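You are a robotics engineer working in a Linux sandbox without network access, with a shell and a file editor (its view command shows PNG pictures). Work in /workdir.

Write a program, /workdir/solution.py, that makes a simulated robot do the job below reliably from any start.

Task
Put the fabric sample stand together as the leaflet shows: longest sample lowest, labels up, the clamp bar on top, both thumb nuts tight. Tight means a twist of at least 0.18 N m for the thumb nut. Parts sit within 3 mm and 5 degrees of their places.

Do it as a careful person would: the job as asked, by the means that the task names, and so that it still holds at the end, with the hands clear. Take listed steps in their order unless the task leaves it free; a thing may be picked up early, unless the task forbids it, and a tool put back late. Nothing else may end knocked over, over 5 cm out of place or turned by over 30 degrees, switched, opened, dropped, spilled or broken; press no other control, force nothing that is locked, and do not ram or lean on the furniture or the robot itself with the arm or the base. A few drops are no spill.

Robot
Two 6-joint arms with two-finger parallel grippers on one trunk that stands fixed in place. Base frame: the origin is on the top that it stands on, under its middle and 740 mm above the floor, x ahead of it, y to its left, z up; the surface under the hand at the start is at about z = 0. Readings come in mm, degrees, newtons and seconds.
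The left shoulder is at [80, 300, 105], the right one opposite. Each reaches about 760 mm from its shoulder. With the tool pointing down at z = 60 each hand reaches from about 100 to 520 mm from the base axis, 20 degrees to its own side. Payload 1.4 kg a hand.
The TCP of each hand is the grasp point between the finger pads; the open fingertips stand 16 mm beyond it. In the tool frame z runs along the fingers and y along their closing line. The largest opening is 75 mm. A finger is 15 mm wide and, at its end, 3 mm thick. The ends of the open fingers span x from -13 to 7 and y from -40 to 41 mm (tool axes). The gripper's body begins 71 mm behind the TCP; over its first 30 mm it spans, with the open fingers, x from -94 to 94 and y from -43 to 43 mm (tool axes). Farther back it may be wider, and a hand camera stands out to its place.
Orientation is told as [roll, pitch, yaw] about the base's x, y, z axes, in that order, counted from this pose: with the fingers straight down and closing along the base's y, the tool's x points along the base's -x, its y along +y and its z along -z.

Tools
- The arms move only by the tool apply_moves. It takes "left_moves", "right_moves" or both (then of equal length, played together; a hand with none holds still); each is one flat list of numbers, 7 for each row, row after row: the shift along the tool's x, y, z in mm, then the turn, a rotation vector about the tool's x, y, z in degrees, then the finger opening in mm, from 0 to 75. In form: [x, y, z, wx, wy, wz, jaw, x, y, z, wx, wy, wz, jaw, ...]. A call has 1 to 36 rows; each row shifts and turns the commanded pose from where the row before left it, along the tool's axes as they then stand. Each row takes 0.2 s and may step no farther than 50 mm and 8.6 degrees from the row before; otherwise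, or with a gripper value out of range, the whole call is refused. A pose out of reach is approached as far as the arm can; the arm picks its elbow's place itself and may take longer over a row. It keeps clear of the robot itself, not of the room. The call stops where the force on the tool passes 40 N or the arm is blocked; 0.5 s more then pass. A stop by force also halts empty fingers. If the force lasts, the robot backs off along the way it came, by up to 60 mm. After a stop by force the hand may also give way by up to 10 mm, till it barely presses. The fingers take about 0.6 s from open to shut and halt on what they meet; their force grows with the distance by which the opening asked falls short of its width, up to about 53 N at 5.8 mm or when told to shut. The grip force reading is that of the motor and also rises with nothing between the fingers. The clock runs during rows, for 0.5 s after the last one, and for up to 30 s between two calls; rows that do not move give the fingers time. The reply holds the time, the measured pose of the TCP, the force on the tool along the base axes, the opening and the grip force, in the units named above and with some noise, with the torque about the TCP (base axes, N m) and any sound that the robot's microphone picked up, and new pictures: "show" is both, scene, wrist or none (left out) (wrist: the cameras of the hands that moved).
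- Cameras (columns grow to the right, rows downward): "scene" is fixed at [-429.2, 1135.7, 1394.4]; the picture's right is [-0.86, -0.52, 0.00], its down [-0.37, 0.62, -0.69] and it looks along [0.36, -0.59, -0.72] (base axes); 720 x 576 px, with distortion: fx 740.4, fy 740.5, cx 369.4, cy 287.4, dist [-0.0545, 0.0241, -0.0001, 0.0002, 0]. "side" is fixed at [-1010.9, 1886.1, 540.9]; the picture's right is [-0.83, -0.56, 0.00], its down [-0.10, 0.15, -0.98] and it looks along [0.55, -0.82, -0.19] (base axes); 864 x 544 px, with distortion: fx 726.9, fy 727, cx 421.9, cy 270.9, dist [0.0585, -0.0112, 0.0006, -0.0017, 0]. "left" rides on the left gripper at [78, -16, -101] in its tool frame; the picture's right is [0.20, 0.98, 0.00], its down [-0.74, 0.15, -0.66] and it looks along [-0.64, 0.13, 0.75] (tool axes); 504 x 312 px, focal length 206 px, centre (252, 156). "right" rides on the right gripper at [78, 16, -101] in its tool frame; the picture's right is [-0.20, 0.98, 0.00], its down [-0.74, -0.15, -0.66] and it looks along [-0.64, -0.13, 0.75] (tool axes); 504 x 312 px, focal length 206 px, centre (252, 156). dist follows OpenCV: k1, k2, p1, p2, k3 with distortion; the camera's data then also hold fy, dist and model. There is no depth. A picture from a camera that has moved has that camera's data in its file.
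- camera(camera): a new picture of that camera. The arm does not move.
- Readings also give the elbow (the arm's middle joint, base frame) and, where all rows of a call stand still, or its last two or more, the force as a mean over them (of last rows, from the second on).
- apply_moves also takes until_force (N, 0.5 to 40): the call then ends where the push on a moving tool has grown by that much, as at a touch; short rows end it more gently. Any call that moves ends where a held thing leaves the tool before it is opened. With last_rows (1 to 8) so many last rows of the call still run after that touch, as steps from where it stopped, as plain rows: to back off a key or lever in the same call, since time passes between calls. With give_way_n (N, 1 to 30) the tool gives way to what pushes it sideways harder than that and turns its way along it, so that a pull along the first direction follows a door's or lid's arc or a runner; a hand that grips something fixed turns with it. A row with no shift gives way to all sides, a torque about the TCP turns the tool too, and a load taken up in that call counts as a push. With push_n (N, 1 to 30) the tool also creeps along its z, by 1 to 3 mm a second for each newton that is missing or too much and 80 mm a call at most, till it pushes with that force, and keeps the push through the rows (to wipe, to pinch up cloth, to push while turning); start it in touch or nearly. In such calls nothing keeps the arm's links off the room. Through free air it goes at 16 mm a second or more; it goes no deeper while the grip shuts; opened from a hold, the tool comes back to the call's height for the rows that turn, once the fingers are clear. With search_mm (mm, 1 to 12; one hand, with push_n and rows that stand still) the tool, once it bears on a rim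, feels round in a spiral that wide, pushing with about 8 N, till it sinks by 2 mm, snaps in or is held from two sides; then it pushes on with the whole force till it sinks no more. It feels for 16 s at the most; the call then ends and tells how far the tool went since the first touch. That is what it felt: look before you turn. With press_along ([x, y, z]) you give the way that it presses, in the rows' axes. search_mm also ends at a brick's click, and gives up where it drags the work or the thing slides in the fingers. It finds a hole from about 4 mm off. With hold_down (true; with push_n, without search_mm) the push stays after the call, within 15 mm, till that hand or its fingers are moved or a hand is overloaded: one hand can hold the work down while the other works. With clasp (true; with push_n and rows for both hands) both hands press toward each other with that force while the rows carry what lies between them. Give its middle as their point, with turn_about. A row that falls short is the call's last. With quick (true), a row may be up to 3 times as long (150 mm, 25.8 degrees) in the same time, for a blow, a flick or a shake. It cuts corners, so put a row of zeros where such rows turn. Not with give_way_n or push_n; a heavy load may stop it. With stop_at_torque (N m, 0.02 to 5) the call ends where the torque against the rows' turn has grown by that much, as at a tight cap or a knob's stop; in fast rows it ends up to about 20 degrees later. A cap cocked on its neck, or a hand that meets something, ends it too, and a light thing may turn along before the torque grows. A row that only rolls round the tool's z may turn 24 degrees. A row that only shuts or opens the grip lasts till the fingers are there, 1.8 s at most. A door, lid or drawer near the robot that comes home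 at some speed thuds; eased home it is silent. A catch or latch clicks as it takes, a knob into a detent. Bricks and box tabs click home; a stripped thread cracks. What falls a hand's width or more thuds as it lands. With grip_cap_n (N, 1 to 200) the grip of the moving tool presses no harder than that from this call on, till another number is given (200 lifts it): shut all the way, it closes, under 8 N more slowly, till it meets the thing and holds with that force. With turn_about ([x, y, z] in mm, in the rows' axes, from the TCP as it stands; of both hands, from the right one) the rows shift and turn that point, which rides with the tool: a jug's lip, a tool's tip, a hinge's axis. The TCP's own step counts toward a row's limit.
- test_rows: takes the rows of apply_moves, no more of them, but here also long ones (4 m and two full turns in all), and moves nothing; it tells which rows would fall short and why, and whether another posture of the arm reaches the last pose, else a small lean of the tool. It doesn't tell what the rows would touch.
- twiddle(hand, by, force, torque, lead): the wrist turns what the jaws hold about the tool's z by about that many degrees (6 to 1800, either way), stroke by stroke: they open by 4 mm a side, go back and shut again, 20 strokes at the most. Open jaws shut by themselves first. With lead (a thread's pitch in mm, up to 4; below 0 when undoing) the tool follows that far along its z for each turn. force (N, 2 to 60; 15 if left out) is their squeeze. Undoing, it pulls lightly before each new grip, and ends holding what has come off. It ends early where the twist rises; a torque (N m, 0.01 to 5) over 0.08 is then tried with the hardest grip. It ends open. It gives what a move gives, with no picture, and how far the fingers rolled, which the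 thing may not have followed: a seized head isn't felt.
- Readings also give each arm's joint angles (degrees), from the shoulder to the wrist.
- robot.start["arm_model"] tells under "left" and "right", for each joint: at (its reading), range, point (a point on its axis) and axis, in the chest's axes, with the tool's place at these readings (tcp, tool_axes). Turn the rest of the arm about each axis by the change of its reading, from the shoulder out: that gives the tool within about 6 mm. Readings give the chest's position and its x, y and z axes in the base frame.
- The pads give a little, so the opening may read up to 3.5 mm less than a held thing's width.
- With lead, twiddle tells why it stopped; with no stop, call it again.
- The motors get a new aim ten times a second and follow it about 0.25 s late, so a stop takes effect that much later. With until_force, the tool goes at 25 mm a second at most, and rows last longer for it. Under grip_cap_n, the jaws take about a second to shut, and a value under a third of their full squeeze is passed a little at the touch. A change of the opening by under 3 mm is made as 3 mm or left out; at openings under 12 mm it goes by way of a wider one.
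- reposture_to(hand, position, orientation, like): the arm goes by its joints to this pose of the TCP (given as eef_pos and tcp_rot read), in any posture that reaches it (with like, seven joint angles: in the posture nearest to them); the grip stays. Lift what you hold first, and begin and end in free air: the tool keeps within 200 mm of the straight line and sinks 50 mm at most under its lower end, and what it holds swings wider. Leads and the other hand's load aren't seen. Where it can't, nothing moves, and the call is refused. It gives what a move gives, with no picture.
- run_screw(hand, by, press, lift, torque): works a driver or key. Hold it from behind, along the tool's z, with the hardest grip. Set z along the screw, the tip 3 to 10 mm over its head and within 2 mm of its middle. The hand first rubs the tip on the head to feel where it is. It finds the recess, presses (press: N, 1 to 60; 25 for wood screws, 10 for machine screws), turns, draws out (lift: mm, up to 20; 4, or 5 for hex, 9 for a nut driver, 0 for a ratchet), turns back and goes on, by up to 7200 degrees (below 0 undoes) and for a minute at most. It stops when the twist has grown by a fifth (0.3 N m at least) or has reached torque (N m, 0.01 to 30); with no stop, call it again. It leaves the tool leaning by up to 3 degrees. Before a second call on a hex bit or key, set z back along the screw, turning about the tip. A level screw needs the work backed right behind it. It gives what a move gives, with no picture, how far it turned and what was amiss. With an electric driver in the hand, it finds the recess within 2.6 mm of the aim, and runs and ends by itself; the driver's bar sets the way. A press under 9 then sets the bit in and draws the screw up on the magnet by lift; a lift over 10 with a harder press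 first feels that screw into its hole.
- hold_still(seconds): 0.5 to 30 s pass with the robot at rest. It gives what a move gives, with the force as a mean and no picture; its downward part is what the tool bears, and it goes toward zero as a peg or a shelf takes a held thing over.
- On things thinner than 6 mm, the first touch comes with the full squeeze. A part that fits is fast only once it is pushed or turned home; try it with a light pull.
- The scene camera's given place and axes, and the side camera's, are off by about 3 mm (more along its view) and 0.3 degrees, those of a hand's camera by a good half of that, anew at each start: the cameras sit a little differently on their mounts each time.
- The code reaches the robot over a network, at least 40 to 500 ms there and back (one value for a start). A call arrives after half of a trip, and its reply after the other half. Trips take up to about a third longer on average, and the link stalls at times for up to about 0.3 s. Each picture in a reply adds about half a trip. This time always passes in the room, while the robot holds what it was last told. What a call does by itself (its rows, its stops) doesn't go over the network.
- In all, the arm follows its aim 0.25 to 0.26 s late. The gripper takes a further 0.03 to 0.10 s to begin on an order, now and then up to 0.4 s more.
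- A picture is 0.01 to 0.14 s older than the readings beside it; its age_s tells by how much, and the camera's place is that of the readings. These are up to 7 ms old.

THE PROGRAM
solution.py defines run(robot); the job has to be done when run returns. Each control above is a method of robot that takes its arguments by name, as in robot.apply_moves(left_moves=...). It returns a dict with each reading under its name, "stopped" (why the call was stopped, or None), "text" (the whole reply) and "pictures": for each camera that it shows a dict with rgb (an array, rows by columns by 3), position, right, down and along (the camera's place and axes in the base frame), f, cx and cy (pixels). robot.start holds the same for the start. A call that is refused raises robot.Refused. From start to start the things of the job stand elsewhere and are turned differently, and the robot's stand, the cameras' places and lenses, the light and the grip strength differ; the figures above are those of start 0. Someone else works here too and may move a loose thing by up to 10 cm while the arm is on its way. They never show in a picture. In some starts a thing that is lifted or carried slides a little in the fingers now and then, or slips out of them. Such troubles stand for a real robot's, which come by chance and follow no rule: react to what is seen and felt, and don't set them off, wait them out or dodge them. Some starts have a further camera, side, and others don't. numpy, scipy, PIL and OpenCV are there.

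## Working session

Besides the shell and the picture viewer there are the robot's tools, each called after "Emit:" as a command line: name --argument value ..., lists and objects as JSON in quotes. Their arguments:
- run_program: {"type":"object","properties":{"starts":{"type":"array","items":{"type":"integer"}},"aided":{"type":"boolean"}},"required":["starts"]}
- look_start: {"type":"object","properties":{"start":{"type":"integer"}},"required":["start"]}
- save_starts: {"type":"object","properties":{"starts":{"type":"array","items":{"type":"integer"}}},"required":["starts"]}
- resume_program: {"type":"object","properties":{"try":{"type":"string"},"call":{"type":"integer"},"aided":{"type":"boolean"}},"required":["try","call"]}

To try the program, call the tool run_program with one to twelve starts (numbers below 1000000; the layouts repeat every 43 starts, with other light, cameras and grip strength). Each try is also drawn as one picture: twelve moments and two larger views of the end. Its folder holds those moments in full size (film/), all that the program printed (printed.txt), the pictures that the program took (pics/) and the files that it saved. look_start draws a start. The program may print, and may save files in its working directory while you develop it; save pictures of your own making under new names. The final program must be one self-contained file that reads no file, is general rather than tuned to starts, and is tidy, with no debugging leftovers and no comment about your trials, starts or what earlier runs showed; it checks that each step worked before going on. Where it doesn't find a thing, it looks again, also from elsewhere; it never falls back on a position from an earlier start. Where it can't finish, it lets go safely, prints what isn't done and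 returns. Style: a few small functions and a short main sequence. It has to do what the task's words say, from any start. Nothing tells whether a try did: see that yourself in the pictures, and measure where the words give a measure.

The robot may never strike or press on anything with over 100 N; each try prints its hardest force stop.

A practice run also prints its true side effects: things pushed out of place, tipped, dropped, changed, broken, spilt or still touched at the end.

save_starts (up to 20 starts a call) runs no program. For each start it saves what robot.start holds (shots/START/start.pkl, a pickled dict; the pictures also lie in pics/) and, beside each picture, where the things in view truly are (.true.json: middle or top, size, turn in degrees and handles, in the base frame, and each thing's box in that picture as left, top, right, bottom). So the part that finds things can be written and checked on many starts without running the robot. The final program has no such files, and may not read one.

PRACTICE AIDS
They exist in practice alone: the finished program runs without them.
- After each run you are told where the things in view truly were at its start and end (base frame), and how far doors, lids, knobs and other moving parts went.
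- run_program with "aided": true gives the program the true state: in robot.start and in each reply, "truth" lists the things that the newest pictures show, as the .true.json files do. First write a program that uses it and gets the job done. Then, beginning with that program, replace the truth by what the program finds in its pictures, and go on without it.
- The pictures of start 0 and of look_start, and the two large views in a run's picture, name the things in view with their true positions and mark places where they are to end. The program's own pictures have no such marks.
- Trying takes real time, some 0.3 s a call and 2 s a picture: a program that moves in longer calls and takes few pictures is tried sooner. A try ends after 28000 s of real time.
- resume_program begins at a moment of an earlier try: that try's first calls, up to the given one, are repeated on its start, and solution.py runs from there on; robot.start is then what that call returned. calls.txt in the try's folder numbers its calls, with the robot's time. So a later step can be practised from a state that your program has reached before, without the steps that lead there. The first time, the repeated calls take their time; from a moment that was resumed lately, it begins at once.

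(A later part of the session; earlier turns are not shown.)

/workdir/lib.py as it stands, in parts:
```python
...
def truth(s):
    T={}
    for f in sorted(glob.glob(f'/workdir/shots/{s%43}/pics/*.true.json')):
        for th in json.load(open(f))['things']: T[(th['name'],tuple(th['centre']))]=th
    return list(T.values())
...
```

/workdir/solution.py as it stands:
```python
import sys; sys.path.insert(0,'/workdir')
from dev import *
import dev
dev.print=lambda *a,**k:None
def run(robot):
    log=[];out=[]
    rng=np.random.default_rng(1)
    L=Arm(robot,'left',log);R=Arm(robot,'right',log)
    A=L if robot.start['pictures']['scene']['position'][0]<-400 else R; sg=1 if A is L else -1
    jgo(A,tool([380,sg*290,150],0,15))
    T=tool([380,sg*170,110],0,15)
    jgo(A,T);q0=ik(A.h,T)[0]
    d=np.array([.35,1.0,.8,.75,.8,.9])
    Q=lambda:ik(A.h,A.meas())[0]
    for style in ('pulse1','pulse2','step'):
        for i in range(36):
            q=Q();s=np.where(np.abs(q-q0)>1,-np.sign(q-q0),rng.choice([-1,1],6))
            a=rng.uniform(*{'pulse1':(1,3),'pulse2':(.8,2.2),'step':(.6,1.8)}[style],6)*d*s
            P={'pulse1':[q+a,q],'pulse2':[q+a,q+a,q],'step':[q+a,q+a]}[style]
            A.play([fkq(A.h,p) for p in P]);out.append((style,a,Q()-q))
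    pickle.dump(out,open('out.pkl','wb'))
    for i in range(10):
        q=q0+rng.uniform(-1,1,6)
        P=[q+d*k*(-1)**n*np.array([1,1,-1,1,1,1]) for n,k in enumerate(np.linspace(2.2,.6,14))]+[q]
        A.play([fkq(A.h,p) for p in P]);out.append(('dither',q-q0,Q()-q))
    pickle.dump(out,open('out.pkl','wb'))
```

View /workdir/v/m.png

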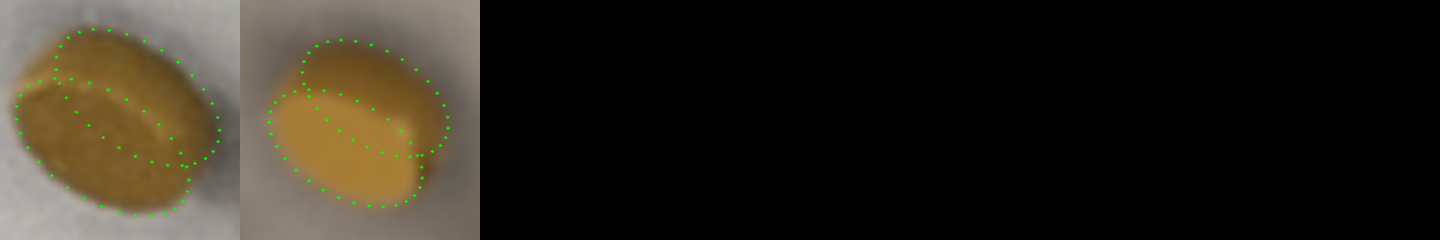

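```bash
cd /workdir && ls -la . src t runs && cat build.py lib.py
```

```text
.:
total 72
drwxr-xr-x 10 agent agent 4096 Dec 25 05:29 .
drwxr-xr-x 22 root  root  4096 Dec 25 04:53 ..
drwxr-xr-x  2 agent agent 4096 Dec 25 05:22 __pycache__
-rw-r--r--  1 agent agent  261 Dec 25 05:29 build.py
-rw-r--r--  1 agent agent 2155 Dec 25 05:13 dev.py
-rw-r--r--  1 agent agent 2089 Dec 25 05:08 kin.py
-rw-r--r--  1 agent agent 1789 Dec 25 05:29 lib.py
drwxr-xr-x  2 agent agent 4096 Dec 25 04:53 pics
drwxr-xr-x  8 agent agent 4096 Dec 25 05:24 runs
drwxr-xr-x 52 agent agent 4096 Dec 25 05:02 shots
-rw-r--r--  1 agent agent 1200 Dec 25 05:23 solution.py
drwxr-xr-x  2 agent agent 4096 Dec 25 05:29 src
drwxr-xr-x  3 agent agent 4096 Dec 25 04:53 start0
drwxr-xr-x  2 agent agent 4096 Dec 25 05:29 t
drwxr-xr-x  2 agent agent 4096 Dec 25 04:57 v
-rw-r--r--  1 agent agent 5355 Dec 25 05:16 vis.py

runs:
total 32
drwxr-xr-x  8 agent agent 4096 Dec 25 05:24 .
drwxr-xr-x 10 agent agent 4096 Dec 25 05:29 ..
drwxr-xr-x  4 agent agent 4096 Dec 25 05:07 004_start0
drwxr-xr-x  4 agent agent 4096 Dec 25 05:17 005_start0
drwxr-xr-x  4 agent agent 4096 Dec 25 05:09 005_start43
drwxr-xr-x  4 agent agent 4096 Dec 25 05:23 006_start0
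drwxr-xr-x  4 agent agent 4096 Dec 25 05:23 006_start44
drwxr-xr-x  4 agent agent 4096 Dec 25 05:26 007_start44

src:
total 40
drwxr-xr-x  2 agent agent 4096 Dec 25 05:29 .
drwxr-xr-x 10 agent agent 4096 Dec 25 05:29 ..
-rw-r--r--  1 agent agent 5137 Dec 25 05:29 a_geom.py
-rw-r--r--  1 agent agent 2255 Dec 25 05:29 b_parts.py
-rw-r--r--  1 agent agent 8282 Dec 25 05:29 c_view.py
-rw-r--r--  1 agent agent 5647 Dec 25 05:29 d_map.py

t:
total 24
drwxr-xr-x  2 agent agent 4096 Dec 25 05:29 .
drwxr-xr-x 10 agent agent 4096 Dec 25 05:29 ..
-rw-r--r--  1 agent agent 2484 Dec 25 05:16 ba.py
-rw-r--r--  1 agent agent 1148 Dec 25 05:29 ekf.py
-rw-r--r--  1 agent agent  638 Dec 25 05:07 mont.py
-rw-r--r--  1 agent agent 2047 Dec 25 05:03 plan.py
import sys,glob
# build.py [extra files...]: joins src/[a-z]_*.py (+ extras) into solution.py
fs=sorted(glob.glob('/workdir/src/[a-y]_*.py'))+sys.argv[1:]
txt='\n\n'.join(open(f).read().rstrip('\n')+'\n' for f in fs)
open('/workdir/solution.py','w').write(txt)
import glob,pickle,json,os,time
for _f in sorted(glob.glob('/workdir/src/[a-y]_*.py')): exec(compile(open(_f).read(),_f,'exec'))
np.set_printoptions(precision=2,suppress=True,linewidth=170)
def truth(s):
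    T={}
    for f in sorted(glob.glob(f'/workdir/shots/{s%43}/pics/*.true.json')):
        for th in json.load(open(f))['things']: T[(th['name'],tuple(th['centre']))]=th
    return list(T.values())
def true_frames(world,things):
    out={};nuts=[p for p in world.parts if p.kind=='nut']
    for t in things:
        if t['name']=='thumb nut': p=nuts.pop(0)
        elif t['name'] in('fabric sample','clamp bar','sample stand foot'): p=[p for p in world.parts if p.size[0]==t['size'][1]][0]
        else: continue
        out[p]=planar(*t['centre'][:2],t['yaw']+90)
    return out
def draw(view,items,k=2,mask=False):
    im=cv2.resize(view.picture['rgb'],None,fx=k,fy=k,interpolation=cv2.INTER_CUBIC)
    if mask:
        cs,_=cv2.findContours(cv2.resize(view.free,None,fx=k,fy=k),cv2.RETR_LIST,cv2.CHAIN_APPROX_NONE);cv2.drawContours(im,cs,-1,(255,0,255))
    for p,F in items:
        P=p.outline()[0]+[0,0,p.size[2]]
        if p.kind=='foot': P=np.r_[P,POSTS]
        elif p.kind!='nut': P=np.r_[P,p.holes]
        else: P=np.r_[P,p.outline()[0]]
        uv,z=view.project(apply(F,P))
        for u in uv[z>20]:
            if abs(u).max()<3000: cv2.circle(im,tuple(np.int32((u*k+(k-1)/2)*16)),int(14),(0,255,0),-1,cv2.LINE_AA,4)
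    return im
def sheet(ims,cols,name='/workdir/v/m.png'):
    H=max(i.shape[0] for i in ims);W=max(i.shape[1] for i in ims)
    ims=[cv2.copyMakeBorder(i,0,H-i.shape[0],0,W-i.shape[1],0) for i in ims]
    while len(ims)%cols: ims.append(ims[0]*0)
    cv2.imwrite(name,np.vstack([np.hstack(ims[i:i+cols]) for i in range(0,len(ims),cols)])[...,::-1])
```

```bash
cd /workdir && cat src/a_geom.py src/b_parts.py
```

```text
"""Put the fabric sample stand together.

The cameras feed one map that holds the places of the parts and the errors of the arms.
Each part is taken by a planned grasp, measured in the hand, and lowered onto the posts.
Lengths are in mm, angles in degrees, forces in newtons.
"""
from dataclasses import dataclass
from itertools import product

import cv2
import numpy as np
from numpy.linalg import inv, norm
from scipy.spatial.transform import Rotation

# ---------------------------------------------------------------- geometry and kinematics

DOWN = np.diag([-1.0, 1.0, -1.0])
UP = np.array([0.0, 0.0, 1.0])
BASES = {"left": np.array([60.0, 300.0]), "right": np.array([60.0, -300.0])}
SHOULDER_OUT, SHOULDER_HEIGHT = 20.0, 105.1
LINKS = np.array([264.0, 252.24, 74.0])
ELBOW_STRAIGHT = 13.77
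WRIST_IN_TOOL = np.array([-44.0, 0.0, -166.3])
JOINT_LOW = np.array([-140.0, -80.0, 26.0, -85.0, -80.0, -114.0])
JOINT_HIGH = np.array([140.0, 110.0, 165.0, 85.0, 80.0, 114.0])
FINGERTIP = 16.0


def rot(vector):
    return cv2.Rodrigues(np.radians(np.asarray(vector, float)))[0]


def rotvec(matrix):
    return Rotation.from_matrix(matrix).as_rotvec(degrees=True)


def unit(angle):
    return np.array([np.cos(np.radians(angle)), np.sin(np.radians(angle)), 0.0])


def heading(vector):
    return np.degrees(np.arctan2(vector[..., 1], vector[..., 0]))


def wrap(angle):
    return (angle + 180) % 360 - 180


def pose(position=(0, 0, 0), turn=np.eye(3)):
    matrix = np.eye(4)
    matrix[:3, :3], matrix[:3, 3] = turn, position
    return matrix


def planar(x, y, yaw, z=0.0):
    return pose((x, y, z), rot((0, 0, yaw)))


def raised(poses, height):
    return pose((0, 0, height)) @ poses


def nudged(frame, twist):
    """The frame shifted by twist[:3] and turned about its own origin by twist[3:]."""
    return pose(frame[:3, 3] + twist[:3], rot(twist[3:]) @ frame[:3, :3])


def twist_between(start, end):
    return np.r_[end[:3, 3] - start[:3, 3], rotvec(end[:3, :3] @ start[:3, :3].T)]


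def apply(frames, points):
    return np.asarray(points, float) @ np.swapaxes(frames[..., :3, :3], -1, -2) + frames[..., None, :3, 3]


def arm_points(side, joints):
    """Shoulder, elbow, wrist pitch joint and wrist middle for joints of shape (..., 6)."""
    pitch = np.radians(np.cumsum(joints[..., 1:4], -1) - [0, ELBOW_STRAIGHT, 0])
    zero = np.zeros_like(pitch[..., :1])
    out = SHOULDER_OUT + np.concatenate([zero, np.cumsum(LINKS * np.sin(pitch), -1)], -1)
    up = SHOULDER_HEIGHT + np.concatenate([zero, np.cumsum(LINKS * np.cos(pitch), -1)], -1)
    swing = np.radians(joints[..., :1])
    return np.stack([BASES[side][0] + out * np.cos(swing), BASES[side][1] + out * np.sin(swing), up], -1)


def forward(side, joints):
    """Tool poses for joints (swing, shoulder, elbow, wrist pitch, wrist yaw, roll)."""
    joints = np.asarray(joints, float)
    flat = joints.reshape(-1, 6)
    wrist = np.c_[flat[:, 1:4].sum(1) - 180, flat[:, 4:]]
    turn = Rotation.from_rotvec(flat[:, :1] * UP, degrees=True) * Rotation.from_euler("YXZ", wrist, degrees=True)
    poses = np.tile(np.eye(4), (len(flat), 1, 1))
    poses[:, :3, :3] = turn.as_matrix() @ DOWN
    poses[:, :3, 3] = arm_points(side, flat)[:, 3] - poses[:, :3, :3] @ WRIST_IN_TOOL
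    return poses.reshape(joints.shape[:-1] + (4, 4))


def inverse(side, poses):
    """Joints for tool poses; the elbow comes out straight where a pose is too far away."""
    wrist = poses[..., :3, 3] + poses[..., :3, :3] @ WRIST_IN_TOOL
    offset = wrist[..., :2] - BASES[side]
    swing = np.arctan2(offset[..., 1], offset[..., 0])
    turn = poses[..., :3, :3] @ DOWN
    cos, sin = np.cos(swing)[..., None], np.sin(swing)[..., None]
    along, across = cos * turn[..., 0, :] + sin * turn[..., 1, :], cos * turn[..., 1, :] - sin * turn[..., 0, :]
    pitch = np.arctan2(along[..., 2], turn[..., 2, 2])
    yaw, roll = -np.arcsin(np.clip(across[..., 2], -1, 1)), np.arctan2(across[..., 0], across[..., 1])
    out = norm(offset, axis=-1) - SHOULDER_OUT + LINKS[2] * np.sin(pitch)
    up = wrist[..., 2] - SHOULDER_HEIGHT + LINKS[2] * np.cos(pitch)
    bend = np.arccos(np.clip((out**2 + up**2 - LINKS[0]**2 - LINKS[1]**2) / (2 * LINKS[0] * LINKS[1]), -1, 1))
    shoulder = np.arctan2(out, up) - np.arctan2(LINKS[1] * np.sin(bend), LINKS[0] + LINKS[1] * np.cos(bend))
    elbow = bend + np.radians(ELBOW_STRAIGHT)
    return np.degrees(np.stack([swing, shoulder, elbow, pitch + np.pi - shoulder - elbow, yaw, roll], -1))


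def read_pose(reply, side):
    turn = Rotation.from_euler("xyz", reply[side + "_tcp_rot"], degrees=True).as_matrix()
    return pose(reply[side + "_eef_pos"], turn @ DOWN)


def tool_pose(position, yaw=0.0, lean=0.0):
    """Fingers down, closing across the direction yaw, with their tips swung ahead by lean."""
    return pose(position, rot((0, 0, yaw)) @ rot((0, -lean, 0)) @ DOWN)


def sensitivity(function, at, step=0.05):
    """Columns: the twist of the frame function(at) for a unit change of each entry of at."""
    frame = function(at)
    return np.array([twist_between(frame, function(at + step * one)) / step for one in np.eye(len(at))]).T
# ---------------------------------------------------------------- the parts

HOLE_FROM_END, HOLE_SPACING = 22.0, 58.0
POSTS = np.array([[42.0, 0.0, 98.0], [100.0, 0.0, 98.0]])


@dataclass(eq=False)
class Part:
    """A part of the stand. Its frame lies in the middle of its underside, x toward its holes."""
    name: str
    kind: str
    size: tuple
    colour: tuple
    where: str = "lost"
    base: float = 0.0
    slot: slice = None

    @property
    def holes(self):
        far = self.size[0] / 2 - HOLE_FROM_END
        return np.array([[far - HOLE_SPACING, 0, self.size[2]], [far, 0, self.size[2]]])

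    def outline(self, step=6.0):
        """Points around the underside and their outward normals."""
        half = np.array([*self.size[:2], 0]) / 2
        if self.kind == "nut":
            normals = np.array([unit(angle) for angle in range(0, 360, 12)])
            return normals * half, normals
        points, normals = [], []
        for angle in range(0, 360, 90):
            normal, tangent = unit(angle), unit(angle + 90)
            reach = abs(tangent @ half) - 4
            for along in np.linspace(-reach, reach, int(2 * reach / step) + 2):
                points.append(normal * half + tangent * along)
                normals.append(normal)
        return np.array(points), np.array(normals)


def kit():
    """The foot and the parts in the leaflet's order, with their colours as parts of the table's."""
    return [
        Part("foot", "foot", (280, 96, 20), (0.33, 0.34, 0.37)),
        Part("navy sample", "sample", (250, 50, 8), (0.31, 0.37, 0.58)),
        Part("teal sample", "sample", (229, 50, 8), (0.26, 0.60, 0.68)),
        Part("green sample", "sample", (208, 50, 8), (0.52, 0.66, 0.42)),
        Part("yellow sample", "sample", (187, 50, 8), (1.06, 0.94, 0.27)),
        Part("red sample", "sample", (166, 50, 8), (0.93, 0.45, 0.38)),
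        Part("beige sample", "sample", (145, 50, 8), (1.0, 0.97, 0.90)),
        Part("grey sample", "sample", (124, 50, 8), (0.70, 0.70, 0.76)),
        Part("clamp bar", "bar", (102, 50, 10), (0.56, 0.42, 0.36)),
        Part("first thumb nut", "nut", (25, 25, 17), (0.85, 0.63, 0.25)),
        Part("second thumb nut", "nut", (25, 25, 17), (0.85, 0.63, 0.25)),
    ]
```

```bash
cd /workdir && cat src/c_view.py src/d_map.py
```

```text
# ---------------------------------------------------------------- pictures

FINGER = np.array([[x, y, 18] for x in (8, -14) for y in (-1, 5)]
                  + [[x, y, -50] for x in (9, -32) for y in (-1, 28)]
                  + [[x, y, -72] for x in (9, -50) for y in (-1, 28)], float)
PALM = np.array(list(product((9, -94), (-46, 46), (-69, -100))), float)


def camera_frame(picture):
    left, _, right = np.linalg.svd(np.array([picture["right"], picture["down"], picture["along"]]).T)
    return pose(picture["position"], left @ right)


class View:
    """A picture with its camera and a mask of the pixels that the robot doesn't cover."""

    def __init__(self, name, picture):
        self.name, self.picture = name, picture
        self.camera = camera_frame(picture)
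        self.image = cv2.GaussianBlur(picture["rgb"].astype(np.float32), (0, 0), 0.7)
        self.free = np.ones(self.image.shape[:2], np.uint8)
        self.joints = None

    def project(self, points):
        """Pixels and depths of points."""
        local = (points - self.camera[:3, 3]) @ self.camera[:3, :3]
        depth = local[..., 2]
        flat = local[..., :2] / np.maximum(depth, 1.0)[..., None]
        lens = self.picture
        if lens.get("dist") is not None:
            k1, k2, p1, p2, k3 = lens["dist"]
            square = np.minimum((flat**2).sum(-1, keepdims=True), 2.0)
            flat = flat * (1 + square * (k1 + square * (k2 + square * k3)) + 2 * (flat @ [[p2], [p1]])) + square * [p2, p1]
        return flat * [lens["f"], lens.get("fy") or lens["f"]] + [lens["cx"], lens["cy"]], depth

    def cover(self, points):
        """Mask the hull of points."""
        pixels, depth = self.project(points)
        if (depth > 10).sum() > 2:
            hull = cv2.convexHull(np.int32(np.clip(pixels[depth > 10], -5000, 5000).round()))
            cv2.fillConvexPoly(self.free, hull, 0)

    def sample(self, pixels, image=None):
        grid = np.clip(pixels, -1e4, 1e4).astype(np.float32).reshape(len(pixels), -1, 2)
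        image = self.image if image is None else image
        values = cv2.remap(image, grid, None, cv2.INTER_LINEAR, borderMode=cv2.BORDER_CONSTANT)
        return values.reshape(pixels.shape[:-1] + image.shape[2:])

    def shows(self, points, blockers=()):
        """Which points are in the picture and hidden neither by the robot nor by blockers."""
        pixels, depth = self.project(points)
        free = cv2.erode(self.free, np.ones((5, 5)), borderValue=0)
        seen = (depth > 30) & (self.sample(pixels, free) > 0)
        for size, frame in blockers:
            seen &= ~crosses_box(self.camera[:3, 3], points, size, frame)
        return seen

    def pull(self, points, directions):
        """How the pixels of points move along image directions for each mm that the points move."""
        local = (points - self.camera[:3, 3]) @ self.camera[:3, :3]
        depth = local[:, 2:]
        gradient = np.c_[directions, -(directions * local[:, :2]).sum(1, keepdims=True) / depth]
        return (gradient * self.picture["f"] / depth) @ self.camera[:3, :3].T


def crosses_box(eye, points, size, frame, margin=2.0):
    start, ends = apply(inv(frame), [eye])[0], apply(inv(frame), points)
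    high = np.array([size[0] / 2, size[1] / 2, size[2]]) + margin
    low = np.array([-high[0], -high[1], 0])
    rays = ends - start + 1e-9
    first, second = (low - start) / rays, (high - start) / rays
    enter, leave = np.minimum(first, second).max(-1), np.maximum(first, second).min(-1)
    return (enter < leave) & (enter < 1) & (leave > 0)


def visible_edges(view, part, frame, blockers):
    """Points on the part's edges, their tangents, outward normals and the sign of the step in brightness."""
    points, normals = part.outline()
    points, normals = apply(frame, points), normals @ frame[:3, :3].T
    facing = ((view.camera[:3, 3] - points) * normals).sum(1) > 0
    top = points + frame[:3, 2] * part.size[2]
    use_top = ~facing if part.kind == "nut" else np.ones(len(top), bool)
    signs = np.r_[-1.0 * facing[use_top], np.full(facing.sum(), part.kind != "nut")]
    points, normals = np.r_[top[use_top], points[facing]], np.r_[normals[use_top], normals[facing]]
    seen = view.shows(points, blockers)
    return points[seen], np.cross(frame[:3, 2], normals[seen]), normals[seen], signs[seen]


def match_edges(view, part, frame, blockers, radius):
    """Edge points, the image normals there, and how far along them the picture has each edge (or nan)."""
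    points, tangents, outward, signs = visible_edges(view, part, frame, blockers)
    if len(points) == 0:
        return points, np.zeros((0, 2)), np.zeros(0)
    pixels = view.project(points)[0]
    along = view.project(points + tangents)[0] - pixels
    along /= norm(along, axis=1, keepdims=True) + 1e-9
    across = along[:, ::-1] * [-1, 1]
    across *= np.sign(((view.project(points + outward)[0] - pixels) * across).sum(1))[:, None]
    steps = np.arange(-radius - 1.5, radius + 1.6, 0.5)
    spread = np.arange(-1, 2) * (0.5 if part.kind == "nut" else 1.5)
    grid = pixels[:, None, None] + steps[:, None, None] * across[:, None, None] + spread[:, None] * along[:, None, None]
    profile = view.sample(grid).mean(2)
    usable = view.sample(grid[:, :, 1], view.free) > 0
    slope, steps = profile[:, 2:] - profile[:, :-2], steps[1:-1]
    strength = np.where(signs[:, None] == 0, norm(slope, axis=2), signs[:, None] * slope.sum(2) / np.sqrt(3))
    strength *= usable[:, 2:] & usable[:, :-2]
    peak = 1 + np.argmax((strength * np.exp(-0.5 * (steps / radius)**2))[:, 1:-1], 1)
    before, best, after = (strength[np.arange(len(peak)), peak + k] for k in (-1, 0, 1))
    offset = steps[peak] + 0.25 * (before - after) / np.minimum(before - 2 * best + after, -1e-6)
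    return points, across, np.where((best >= before) & (best >= after) & (best > 3), offset, np.nan)


def match_holes(view, part, frame, blockers, radius=3.0):
    """For each hole in view: its middle and where the picture has it, in the plane of the part's face."""
    steps = np.arange(-12, 12.1, 0.5)
    flat = np.stack(np.meshgrid(steps, steps, [0]), -1)[:, :, 0]
    rim = norm(flat, axis=-1)
    found = []
    for hole in part.holes:
        points = apply(frame, hole + flat)
        if not view.shows(points[rim < 9], blockers).all():
            continue
        patch = view.sample(view.project(points)[0])
        face = np.median(patch[rim > 9], axis=0)
        contrast = norm(patch - face, axis=-1)
        contrast = np.clip(contrast / (0.5 * np.percentile(contrast[rim < 8], 85) + 1e-6), 0.4, 1) - 0.4
        middle = np.zeros(3)
        for _ in range(8):
            weight = contrast * (norm(flat - middle, axis=-1) < 8.5)
            middle = (flat * weight[..., None]).sum((0, 1)) / (weight.sum() + 1e-9)
        core = patch[norm(flat - middle, axis=-1) < 3].mean()
        if norm(middle) < radius and core < 0.85 * face.mean():
            found.append(apply(frame, [hole, hole + middle]))
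    return found


def measure(view, part, frame, blockers, radius, holes=False):
    """Misfits in pixels between the picture and the part at frame, with the points and their pull."""
    points, across, misfit = match_edges(view, part, frame, blockers, radius)
    good = ~np.isnan(misfit)
    points, across, misfit, weight = points[good], across[good], misfit[good], np.ones(good.sum())
    for expected, found in match_holes(view, part, frame, blockers, 6.0) if holes else ():
        points, across = np.r_[points, [expected] * 2], np.r_[across, np.eye(2)]
        misfit = np.r_[misfit, view.project(found)[0] - view.project(expected)[0]]
        weight = np.r_[weight, 15.0, 15.0]
    weight = weight / (1 + (misfit / max(0.5, radius / 3))**2)
    return points, view.pull(points, across), misfit, weight


def twist_rows(points, pull, origin):
    """How misfits answer to a twist of the points about origin."""
    return np.c_[pull, np.radians(np.cross(points - origin, pull))]


def support(view, part, frame, blockers):
    """How many edge points of the part should be seen, and which share of them the picture confirms."""
    misfit = match_edges(view, part, frame, blockers, 3)[2]
    return len(misfit), (np.abs(misfit) < 1.3).sum() / max(len(misfit), 1)
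# ---------------------------------------------------------------- the map

JOINT_ERROR = np.array([0.6, 0.7, 0.7, 1.0, 1.0, 3.5])
JOINT_DRIFT = np.array([0.12, 0.15, 0.2, 0.2, 0.2, 0.25])
MOUNT_ERROR = np.array([1.0, 1.0, 1.0, 0.2, 0.2, 0.2])
SCENE_ERROR = np.array([4.0, 4.0, 4.0, 0.3, 0.3, 0.3])
SCALE_ERROR = np.full(6, 0.004)
MID_JOINTS = np.array([0.0, 20.0, 80.0, 65.0, 0.0, 0.0])


class World:
    """A Kalman filter over the places of the parts and the errors of arms and cameras."""

    def __init__(self, start):
        self.parts = kit()
        self.foot = self.parts[0]
        self.mounts = {side: inv(read_pose(start, side)) @ camera_frame(start["pictures"][side]) for side in BASES}
        self.last_joints = {side: inverse(side, read_pose(start, side)) for side in BASES}
        arm_error = np.r_[JOINT_ERROR, JOINT_DRIFT, SCALE_ERROR * 100, MOUNT_ERROR]
        spreads = [arm_error, arm_error, SCENE_ERROR] + [np.ones(3)] * len(self.parts)
        ends = np.cumsum([len(spread) for spread in spreads])
        slots = [slice(end - len(spread), end) for end, spread in zip(ends, spreads)]
        self.slots = dict(zip(("left", "right", "scene"), slots))
        for part, slot in zip(self.parts, slots[3:]):
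            part.slot = slot
        self.state, self.covariance = np.zeros(ends[-1]), np.diag(np.concatenate(spreads)**2)

    def frame(self, part):
        return planar(*self.state[part.slot], part.base)

    def place(self, part, frame, where="table", spread=15.0):
        """Forget what was known of the part's place and start afresh from frame."""
        self.state[part.slot] = *frame[:2, 3], heading(frame[:3, 0])
        self.covariance[part.slot], self.covariance[:, part.slot] = 0, 0
        self.covariance[part.slot, part.slot] = np.diag([spread, spread, spread / 2])**2
        part.where, part.base = where, 0.0 if where == "table" else frame[2, 3]

    def lying(self):
        return [part for part in self.parts if part.where == "table"]

    def blockers(self, but=None):
        return [(part.size, self.frame(part)) for part in self.parts
                if part.where in ("table", "stand") and part is not but]

    def joint_error(self, side, joints, errors=None):
        errors = self.state[self.slots[side]] if errors is None else errors
        return errors[:6] + errors[6:12] + errors[12:18] * (joints - MID_JOINTS) / 100

    def tool(self, side, joints, errors=None):
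        """Where the tool truly is at these joint readings."""
        return forward(side, joints + self.joint_error(side, joints, errors))

    def joints_for(self, side, poses):
        """The joint readings at which the tool truly has these poses."""
        joints = inverse(side, poses)
        return joints - self.joint_error(side, joints)

    def camera(self, view, errors):
        if view.name not in BASES:
            return nudged(camera_frame(view.picture), errors)
        return self.tool(view.name, view.joints, errors) @ nudged(self.mounts[view.name], errors[18:])

    def aim_view(self, view):
        view.camera = self.camera(view, self.state[self.slots[view.name]])

    def age(self, side, joints):
        """Let the part of an arm's error that hangs on its posture fade with the way it has gone."""
        keep = np.exp(-0.05 - norm(joints - self.last_joints[side]) / 60)
        drift = np.arange(6, 12) + self.slots[side].start
        self.state[drift] *= keep
        self.covariance[drift] *= keep
        self.covariance[:, drift] *= keep
        self.covariance[drift, drift] += (1 - keep**2) * JOINT_DRIFT**2
        self.last_joints[side] = joints

    def rows(self, view, part, by_errors, radius, blockers):
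        """The misfits of one part, their weights, and how they answer to the state."""
        frame = self.frame(part)
        points, pull, misfit, weight = measure(view, part, frame, self.blockers(part) + blockers, radius)
        rows = np.zeros((len(misfit), len(self.state)))
        rows[:, self.slots[view.name]] = -twist_rows(points, pull, view.camera[:3, 3]) @ by_errors
        rows[:, part.slot] = twist_rows(points, pull, frame[:3, 3])[:, [0, 1, 5]]
        return rows, misfit, weight

    def absorb(self, view, parts, radii=(4, 3, 2, 2), blockers=()):
        """Fit the state to the edges of these parts in the view."""
        prior, information = self.state.copy(), inv(self.covariance)
        by_errors = sensitivity(lambda errors: self.camera(view, errors), prior[self.slots[view.name]])
        total = information
        for radius in radii if parts else ():
            self.aim_view(view)
            measured = [self.rows(view, part, by_errors, radius, list(blockers)) for part in parts]
            rows, misfit, weight = (np.concatenate(column) for column in zip(*measured))
            weighted = rows.T * weight / max(1.0, radius / 2)**2
            total = information + weighted @ rows
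            self.state += np.linalg.solve(total, weighted @ misfit - information @ (self.state - prior))
        self.covariance = inv(total)
        self.aim_view(view)

    def view(self, reply, name):
        """The reply's picture of that camera, with the best known camera place and the gripper masked."""
        view = View(name, reply["pictures"][name])
        if name in BASES:
            view.joints = inverse(name, read_pose(reply, name))
            view.camera = self.mounts[name]
            finger = FINGER + [0, reply[name + "_width"] / 2, 0]
            for hull in (finger, finger * [1, -1, 1], PALM):
                view.cover(hull)
            self.age(name, view.joints)
        self.aim_view(view)
        return view
```

```bash
cd /workdir && cat dev.py t/ekf.py; cat solution.py | head -80
```

```text
import numpy as np,pickle
from kin import *
np.set_printoptions(precision=2,suppress=True,linewidth=170)
class Arm:
    def __init__(s,robot,hand,log):
        s.r=robot;s.h=hand;s.last=robot.start;s.cmd=s.meas();s.jaw=min(75,s.last[hand+'_width']);s.log=log
    def meas(s): return pose(s.last[s.h+'_eef_pos'],rpy2R(s.last[s.h+'_tcp_rot']))
    def rows(s,poses,jaw=None):
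        out=[];c=s.cmd
        if jaw is not None: s.jaw=jaw
        for T in poses:
            D=np.linalg.inv(c)@T
            out+=[*D[:3,3],*logr(D[:3,:3]),s.jaw];c=T
        return [float(x) for x in out]
    def play(s,poses,jaw=None,tag='',**kw):
        s.last=s.r.apply_moves(**{s.h+'_moves':s.rows(poses,jaw)},**kw)
        s.cmd=poses[-1]
        s.note(tag); return s.last
    def note(s,tag):
        m=s.meas();L=s.last
        s.log.append(dict(tag=tag,hand=s.h,cmd=s.cmd.copy(),reply=dict(L)))
        print(f"{tag:10s} t={L['clock']:.1f} cmd",s.cmd[:3,3],'err',m[:3,3]-s.cmd[:3,3],logr(m[:3,:3]@s.cmd[:3,:3].T),'F',L[s.h+'_ft_force'],'w',L[s.h+'_width'],L[s.h+'_finger_force'],L['stopped'] or '')
    def line(s,T,step=40,turn=8,A=None):
        A=s.cmd if A is None else A
        w=logr(T[:3,:3]@A[:3,:3].T);d=T[:3,3]-A[:3,3]
        n=int(max(1,np.ceil(np.linalg.norm(d)/step),np.ceil(np.linalg.norm(w)/turn)))
        return [pose(A[:3,3]+d*k/n,rv(w*k/n)@A[:3,:3]) for k in range(1,n+1)]
    def go(s,T,jaw=None,step=40,turn=8,rest=1,**kw):
        return s.play(s.line(T,step,turn)+[T]*rest,jaw,**kw)
    def pic(s,tag='',cam=None):
        s.last=s.r.camera(camera=cam or s.h); s.note(tag); return s.last
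def shift(T,d):
    T=T.copy();T[:3,3]+=d;return T
def jpath(arm,q1,step=40,turn=7):
    q0=ik(arm.h,arm.cmd)[0]
    for n in range(1,200):
        P=[fkq(arm.h,q0+(q1-q0)*k/n) for k in range(n+1)]
        if all(np.linalg.norm(b[:3,3]-a[:3,3])<step and np.linalg.norm(logr(b[:3,:3]@a[:3,:3].T))<turn for a,b in zip(P,P[1:])): return P[1:]
def jgo(arm,T,rest=1,step=40,turn=7,**kw):
    assert ok(arm.h,T),ik(arm.h,T)
    P=jpath(arm,ik(arm.h,T)[0],step,turn)+[T]*rest
    while len(P)>36:
        arm.play(P[:30]);P=P[30:]
    return arm.play(P,**kw)
import sys;sys.path.insert(0,'/workdir')
from lib import *
log=pickle.load(open('runs/005_start0/log.pkl','rb'))
w=World(log[0]['reply'])
TF=true_frames(w,truth(0))
for p,F in TF.items(): w.place(p,F,spread=1.5)
seen=set();t0=time.time();ims=[]
for l in log[1:]:
    h=l['hand'];r=l['reply']
    if h not in r['pictures'] or l['tag'][0]=='j': continue
    v=w.view(r,h);C0=v.camera
    near=[p for p in w.lying() if norm(w.frame(p)[:3,3]-C0[:3,3])<520]
    w.absorb(v,near,(4,3,2,2) if h in seen else (16,12,8,5,3,2,2));seen.add(h)
    M=inv(w.mounts[h]);print(h[0],twist_between(C0@M,v.camera@M),' '.join(f'{n}:{s:.2f}' for n,s in (support(v,p,w.frame(p),w.blockers(p)) for p in near) if n))
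    for p in w.parts[-2:]:
        if v.shows(w.frame(p)[None,:3,3]).all() and norm(w.frame(p)[:3,3]-C0[:3,3])<330:
            u=np.int32(v.project(w.frame(p)[:3,3]+[0,0,8])[0]*6);im=draw(v,[(p,w.frame(p))],6)
            if min(u)>120: ims.append(im[u[1]-120:u[1]+120,u[0]-120:u[0]+120])
print(time.time()-t0)
for h in BASES: print(w.state[w.slots[h]].reshape(4,6))
for p,F in TF.items(): print(p.name,twist_between(F,w.frame(p))[[0,1,5]])
sheet(ims,6)
import sys; sys.path.insert(0,'/workdir')
from dev import *
import dev
dev.print=lambda *a,**k:None
def run(robot):
    log=[];out=[]
    rng=np.random.default_rng(1)
    L=Arm(robot,'left',log);R=Arm(robot,'right',log)
    A=L if robot.start['pictures']['scene']['position'][0]<-400 else R; sg=1 if A is L else -1
    jgo(A,tool([380,sg*290,150],0,15))
    T=tool([380,sg*170,110],0,15)
    jgo(A,T);q0=ik(A.h,T)[0]
    d=np.array([.35,1.0,.8,.75,.8,.9])
    Q=lambda:ik(A.h,A.meas())[0]
    for style in ('pulse1','pulse2','step'):
        for i in range(36):
            q=Q();s=np.where(np.abs(q-q0)>1,-np.sign(q-q0),rng.choice([-1,1],6))
            a=rng.uniform(*{'pulse1':(1,3),'pulse2':(.8,2.2),'step':(.6,1.8)}[style],6)*d*s
            P={'pulse1':[q+a,q],'pulse2':[q+a,q+a,q],'step':[q+a,q+a]}[style]
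            A.play([fkq(A.h,p) for p in P]);out.append((style,a,Q()-q))
    pickle.dump(out,open('out.pkl','wb'))
    for i in range(10):
        q=q0+rng.uniform(-1,1,6)
        P=[q+d*k*(-1)**n*np.array([1,1,-1,1,1,1]) for n,k in enumerate(np.linspace(2.2,.6,14))]+[q]
        A.play([fkq(A.h,p) for p in P]);out.append(('dither',q-q0,Q()-q))
    pickle.dump(out,open('out.pkl','wb'))
```

View /workdir/start0/pics/000_scene.png

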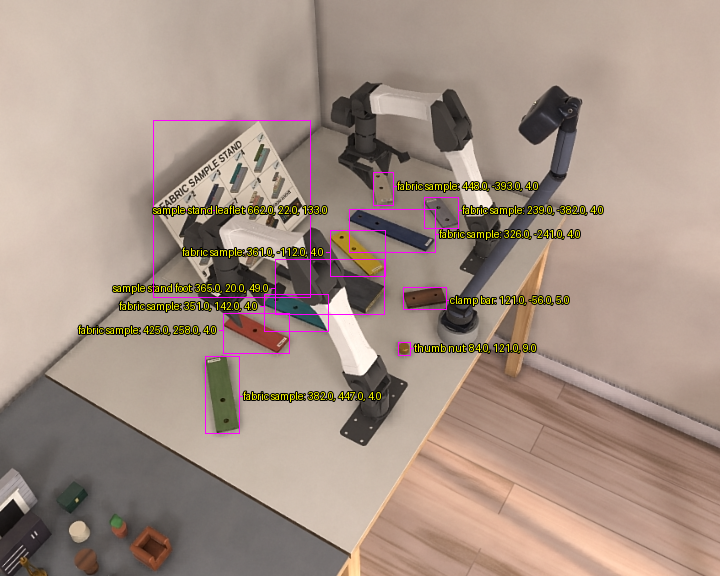

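```bash
cd /workdir && python3 -c "
from lib import *
for t in truth(0): print({k:v for k,v in t.items() if k!='box'})
"; cat t/plan.py
```

```text
{'name': 'fabric sample', 'centre': [326.0, -241.0, 4.0], 'size': [50.0, 250.0, 8.0], 'yaw': -90.0, 'tilt': 0, 'foot_top_z': [0.0, 8.0]}
{'name': 'fabric sample', 'centre': [351.0, 142.0, 4.0], 'size': [50.0, 229.0, 8.0], 'yaw': -87.0, 'tilt': 0, 'foot_top_z': [0.0, 8.0]}
{'name': 'fabric sample', 'centre': [382.0, 447.0, 4.0], 'size': [50.0, 208.0, 8.0], 'yaw': 46.0, 'tilt': 0, 'foot_top_z': [0.0, 8.0]}
{'name': 'fabric sample', 'centre': [361.0, -112.0, 4.0], 'size': [50.0, 187.0, 8.0], 'yaw': -113.0, 'tilt': 0, 'foot_top_z': [0.0, 8.0]}
{'name': 'fabric sample', 'centre': [425.0, 258.0, 4.0], 'size': [50.0, 166.0, 8.0], 'yaw': -91.0, 'tilt': 0, 'foot_top_z': [0.0, 8.0]}
{'name': 'fabric sample', 'centre': [448.0, -393.0, 4.0], 'size': [50.0, 145.0, 8.0], 'yaw': -140.0, 'tilt': 0, 'foot_top_z': [0.0, 8.0]}
{'name': 'fabric sample', 'centre': [239.0, -382.0, 4.0], 'size': [50.0, 124.0, 8.0], 'yaw': 53.0, 'tilt': 0, 'foot_top_z': [0.0, 8.0]}
{'name': 'clamp bar', 'centre': [121.0, -56.0, 5.0], 'size': [50.0, 102.0, 10.0], 'yaw': 132.0, 'tilt': 0, 'foot_top_z': [0.0, 10.0]}
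{'name': 'thumb nut', 'centre': [84.0, 121.0, 9.0], 'size': [27.0, 27.0, 17.0], 'yaw': -24.0, 'tilt': 0, 'foot_top_z': [0.0, 17.0]}
{'name': 'thumb nut', 'centre': [500.0, -70.0, 9.0], 'size': [27.0, 27.0, 17.0], 'yaw': -24.0, 'tilt': 0, 'foot_top_z': [0.0, 17.0]}
{'name': 'sample stand foot', 'centre': [365.0, 20.0, 49.0], 'size': [96.0, 280.0, 98.0], 'yaw': -90.0, 'tilt': 0, 'foot_top_z': [0.0, 98.0]}
{'name': 'sample stand leaflet', 'centre': [662.0, 22.0, 133.0], 'size': [420.0, 193.0, 265.0], 'yaw': -90.0, 'tilt': 0, 'foot_top_z': [0.0, 265.0]}
import json,glob,pickle,cv2,os
import numpy as np
def things(s):
    T={}
    for f in glob.glob(f'shots/{s}/pics/*.true.json'):
        for th in json.load(open(f))['things']:
            T[(th['name'],tuple(th['centre']))]=th
    return list(T.values())
COL={250:(120,50,30),229:(150,130,0),208:(40,140,60),187:(0,200,230),166:(40,40,210),145:(170,200,210),124:(140,140,140),102:(30,60,110)}
def draw(s):
    k=0.2
    im=np.full((220,320,3),255,np.uint8)
    P=lambda x,y:(int(160-y*k),int(200-x*k))
    for y in(300,-300):
        cv2.circle(im,P(60,y),8,(0,0,0),-1); cv2.circle(im,P(60,y),int(550*k),(200,200,200),1)
    for th in things(s):
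        c=th['centre'];sz=th['size'];a=np.radians(th['yaw'])
        ex=np.array([np.cos(a),np.sin(a)]);ey=np.array([-ex[1],ex[0]])
        pts=[P(*(np.array(c[:2])+ex*sz[0]/2*i+ey*sz[1]/2*j)) for i,j in((1,1),(1,-1),(-1,-1),(-1,1))]
        col=COL.get(int(sz[1]),(0,0,0))
        if 'nut' in th['name']: col=(0,140,255)
        if 'leaf' in th['name'] or 'model' in th['name']: cv2.polylines(im,[np.array(pts)],True,(255,0,255))
        else: cv2.fillPoly(im,[np.array(pts)],col)
        if int(sz[1]) in COL or 'foot' in th['name']:
            cv2.circle(im,P(*(np.array(c[:2])+ey*(sz[1]/2-15))),2,(255,255,255),-1)
    cv2.putText(im,str(s),(3,18),0,0.6,(0,0,0),2)
    cv2.rectangle(im,(0,0),(319,219),(0,0,0))
    return im
if __name__=='__main__':
    S=list(range(46))+[57,61]
    ims=[draw(s) for s in S]
    cv2.imwrite('v/m.png',np.vstack([np.hstack(ims[i*6:i*6+6]) for i in range(8)]))
    for s in S+[86,104]:
        d=pickle.load(open(f'shots/{s}/start.pkl','rb'))
        f=[t for t in things(s) if 'foot' in t['name']]
        l=[t for t in things(s) if 'leaf' in t['name']]
        print(s,len(d['pictures']),d['pictures']['scene']['position'],d['pictures']['scene']['f'],d['left_eef_pos'],d['right_eef_pos'],f and (f[0]['centre'],f[0]['yaw']), l and (l[0]['centre'],l[0]['yaw']),len([t for t in things(s) if 'model' not in t['name']]), [t['name'] for t in things(s) if t['tilt']])
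```

```bash
cd /workdir && python3 t/plan.py > /dev/null
```

```text
(no output)
```

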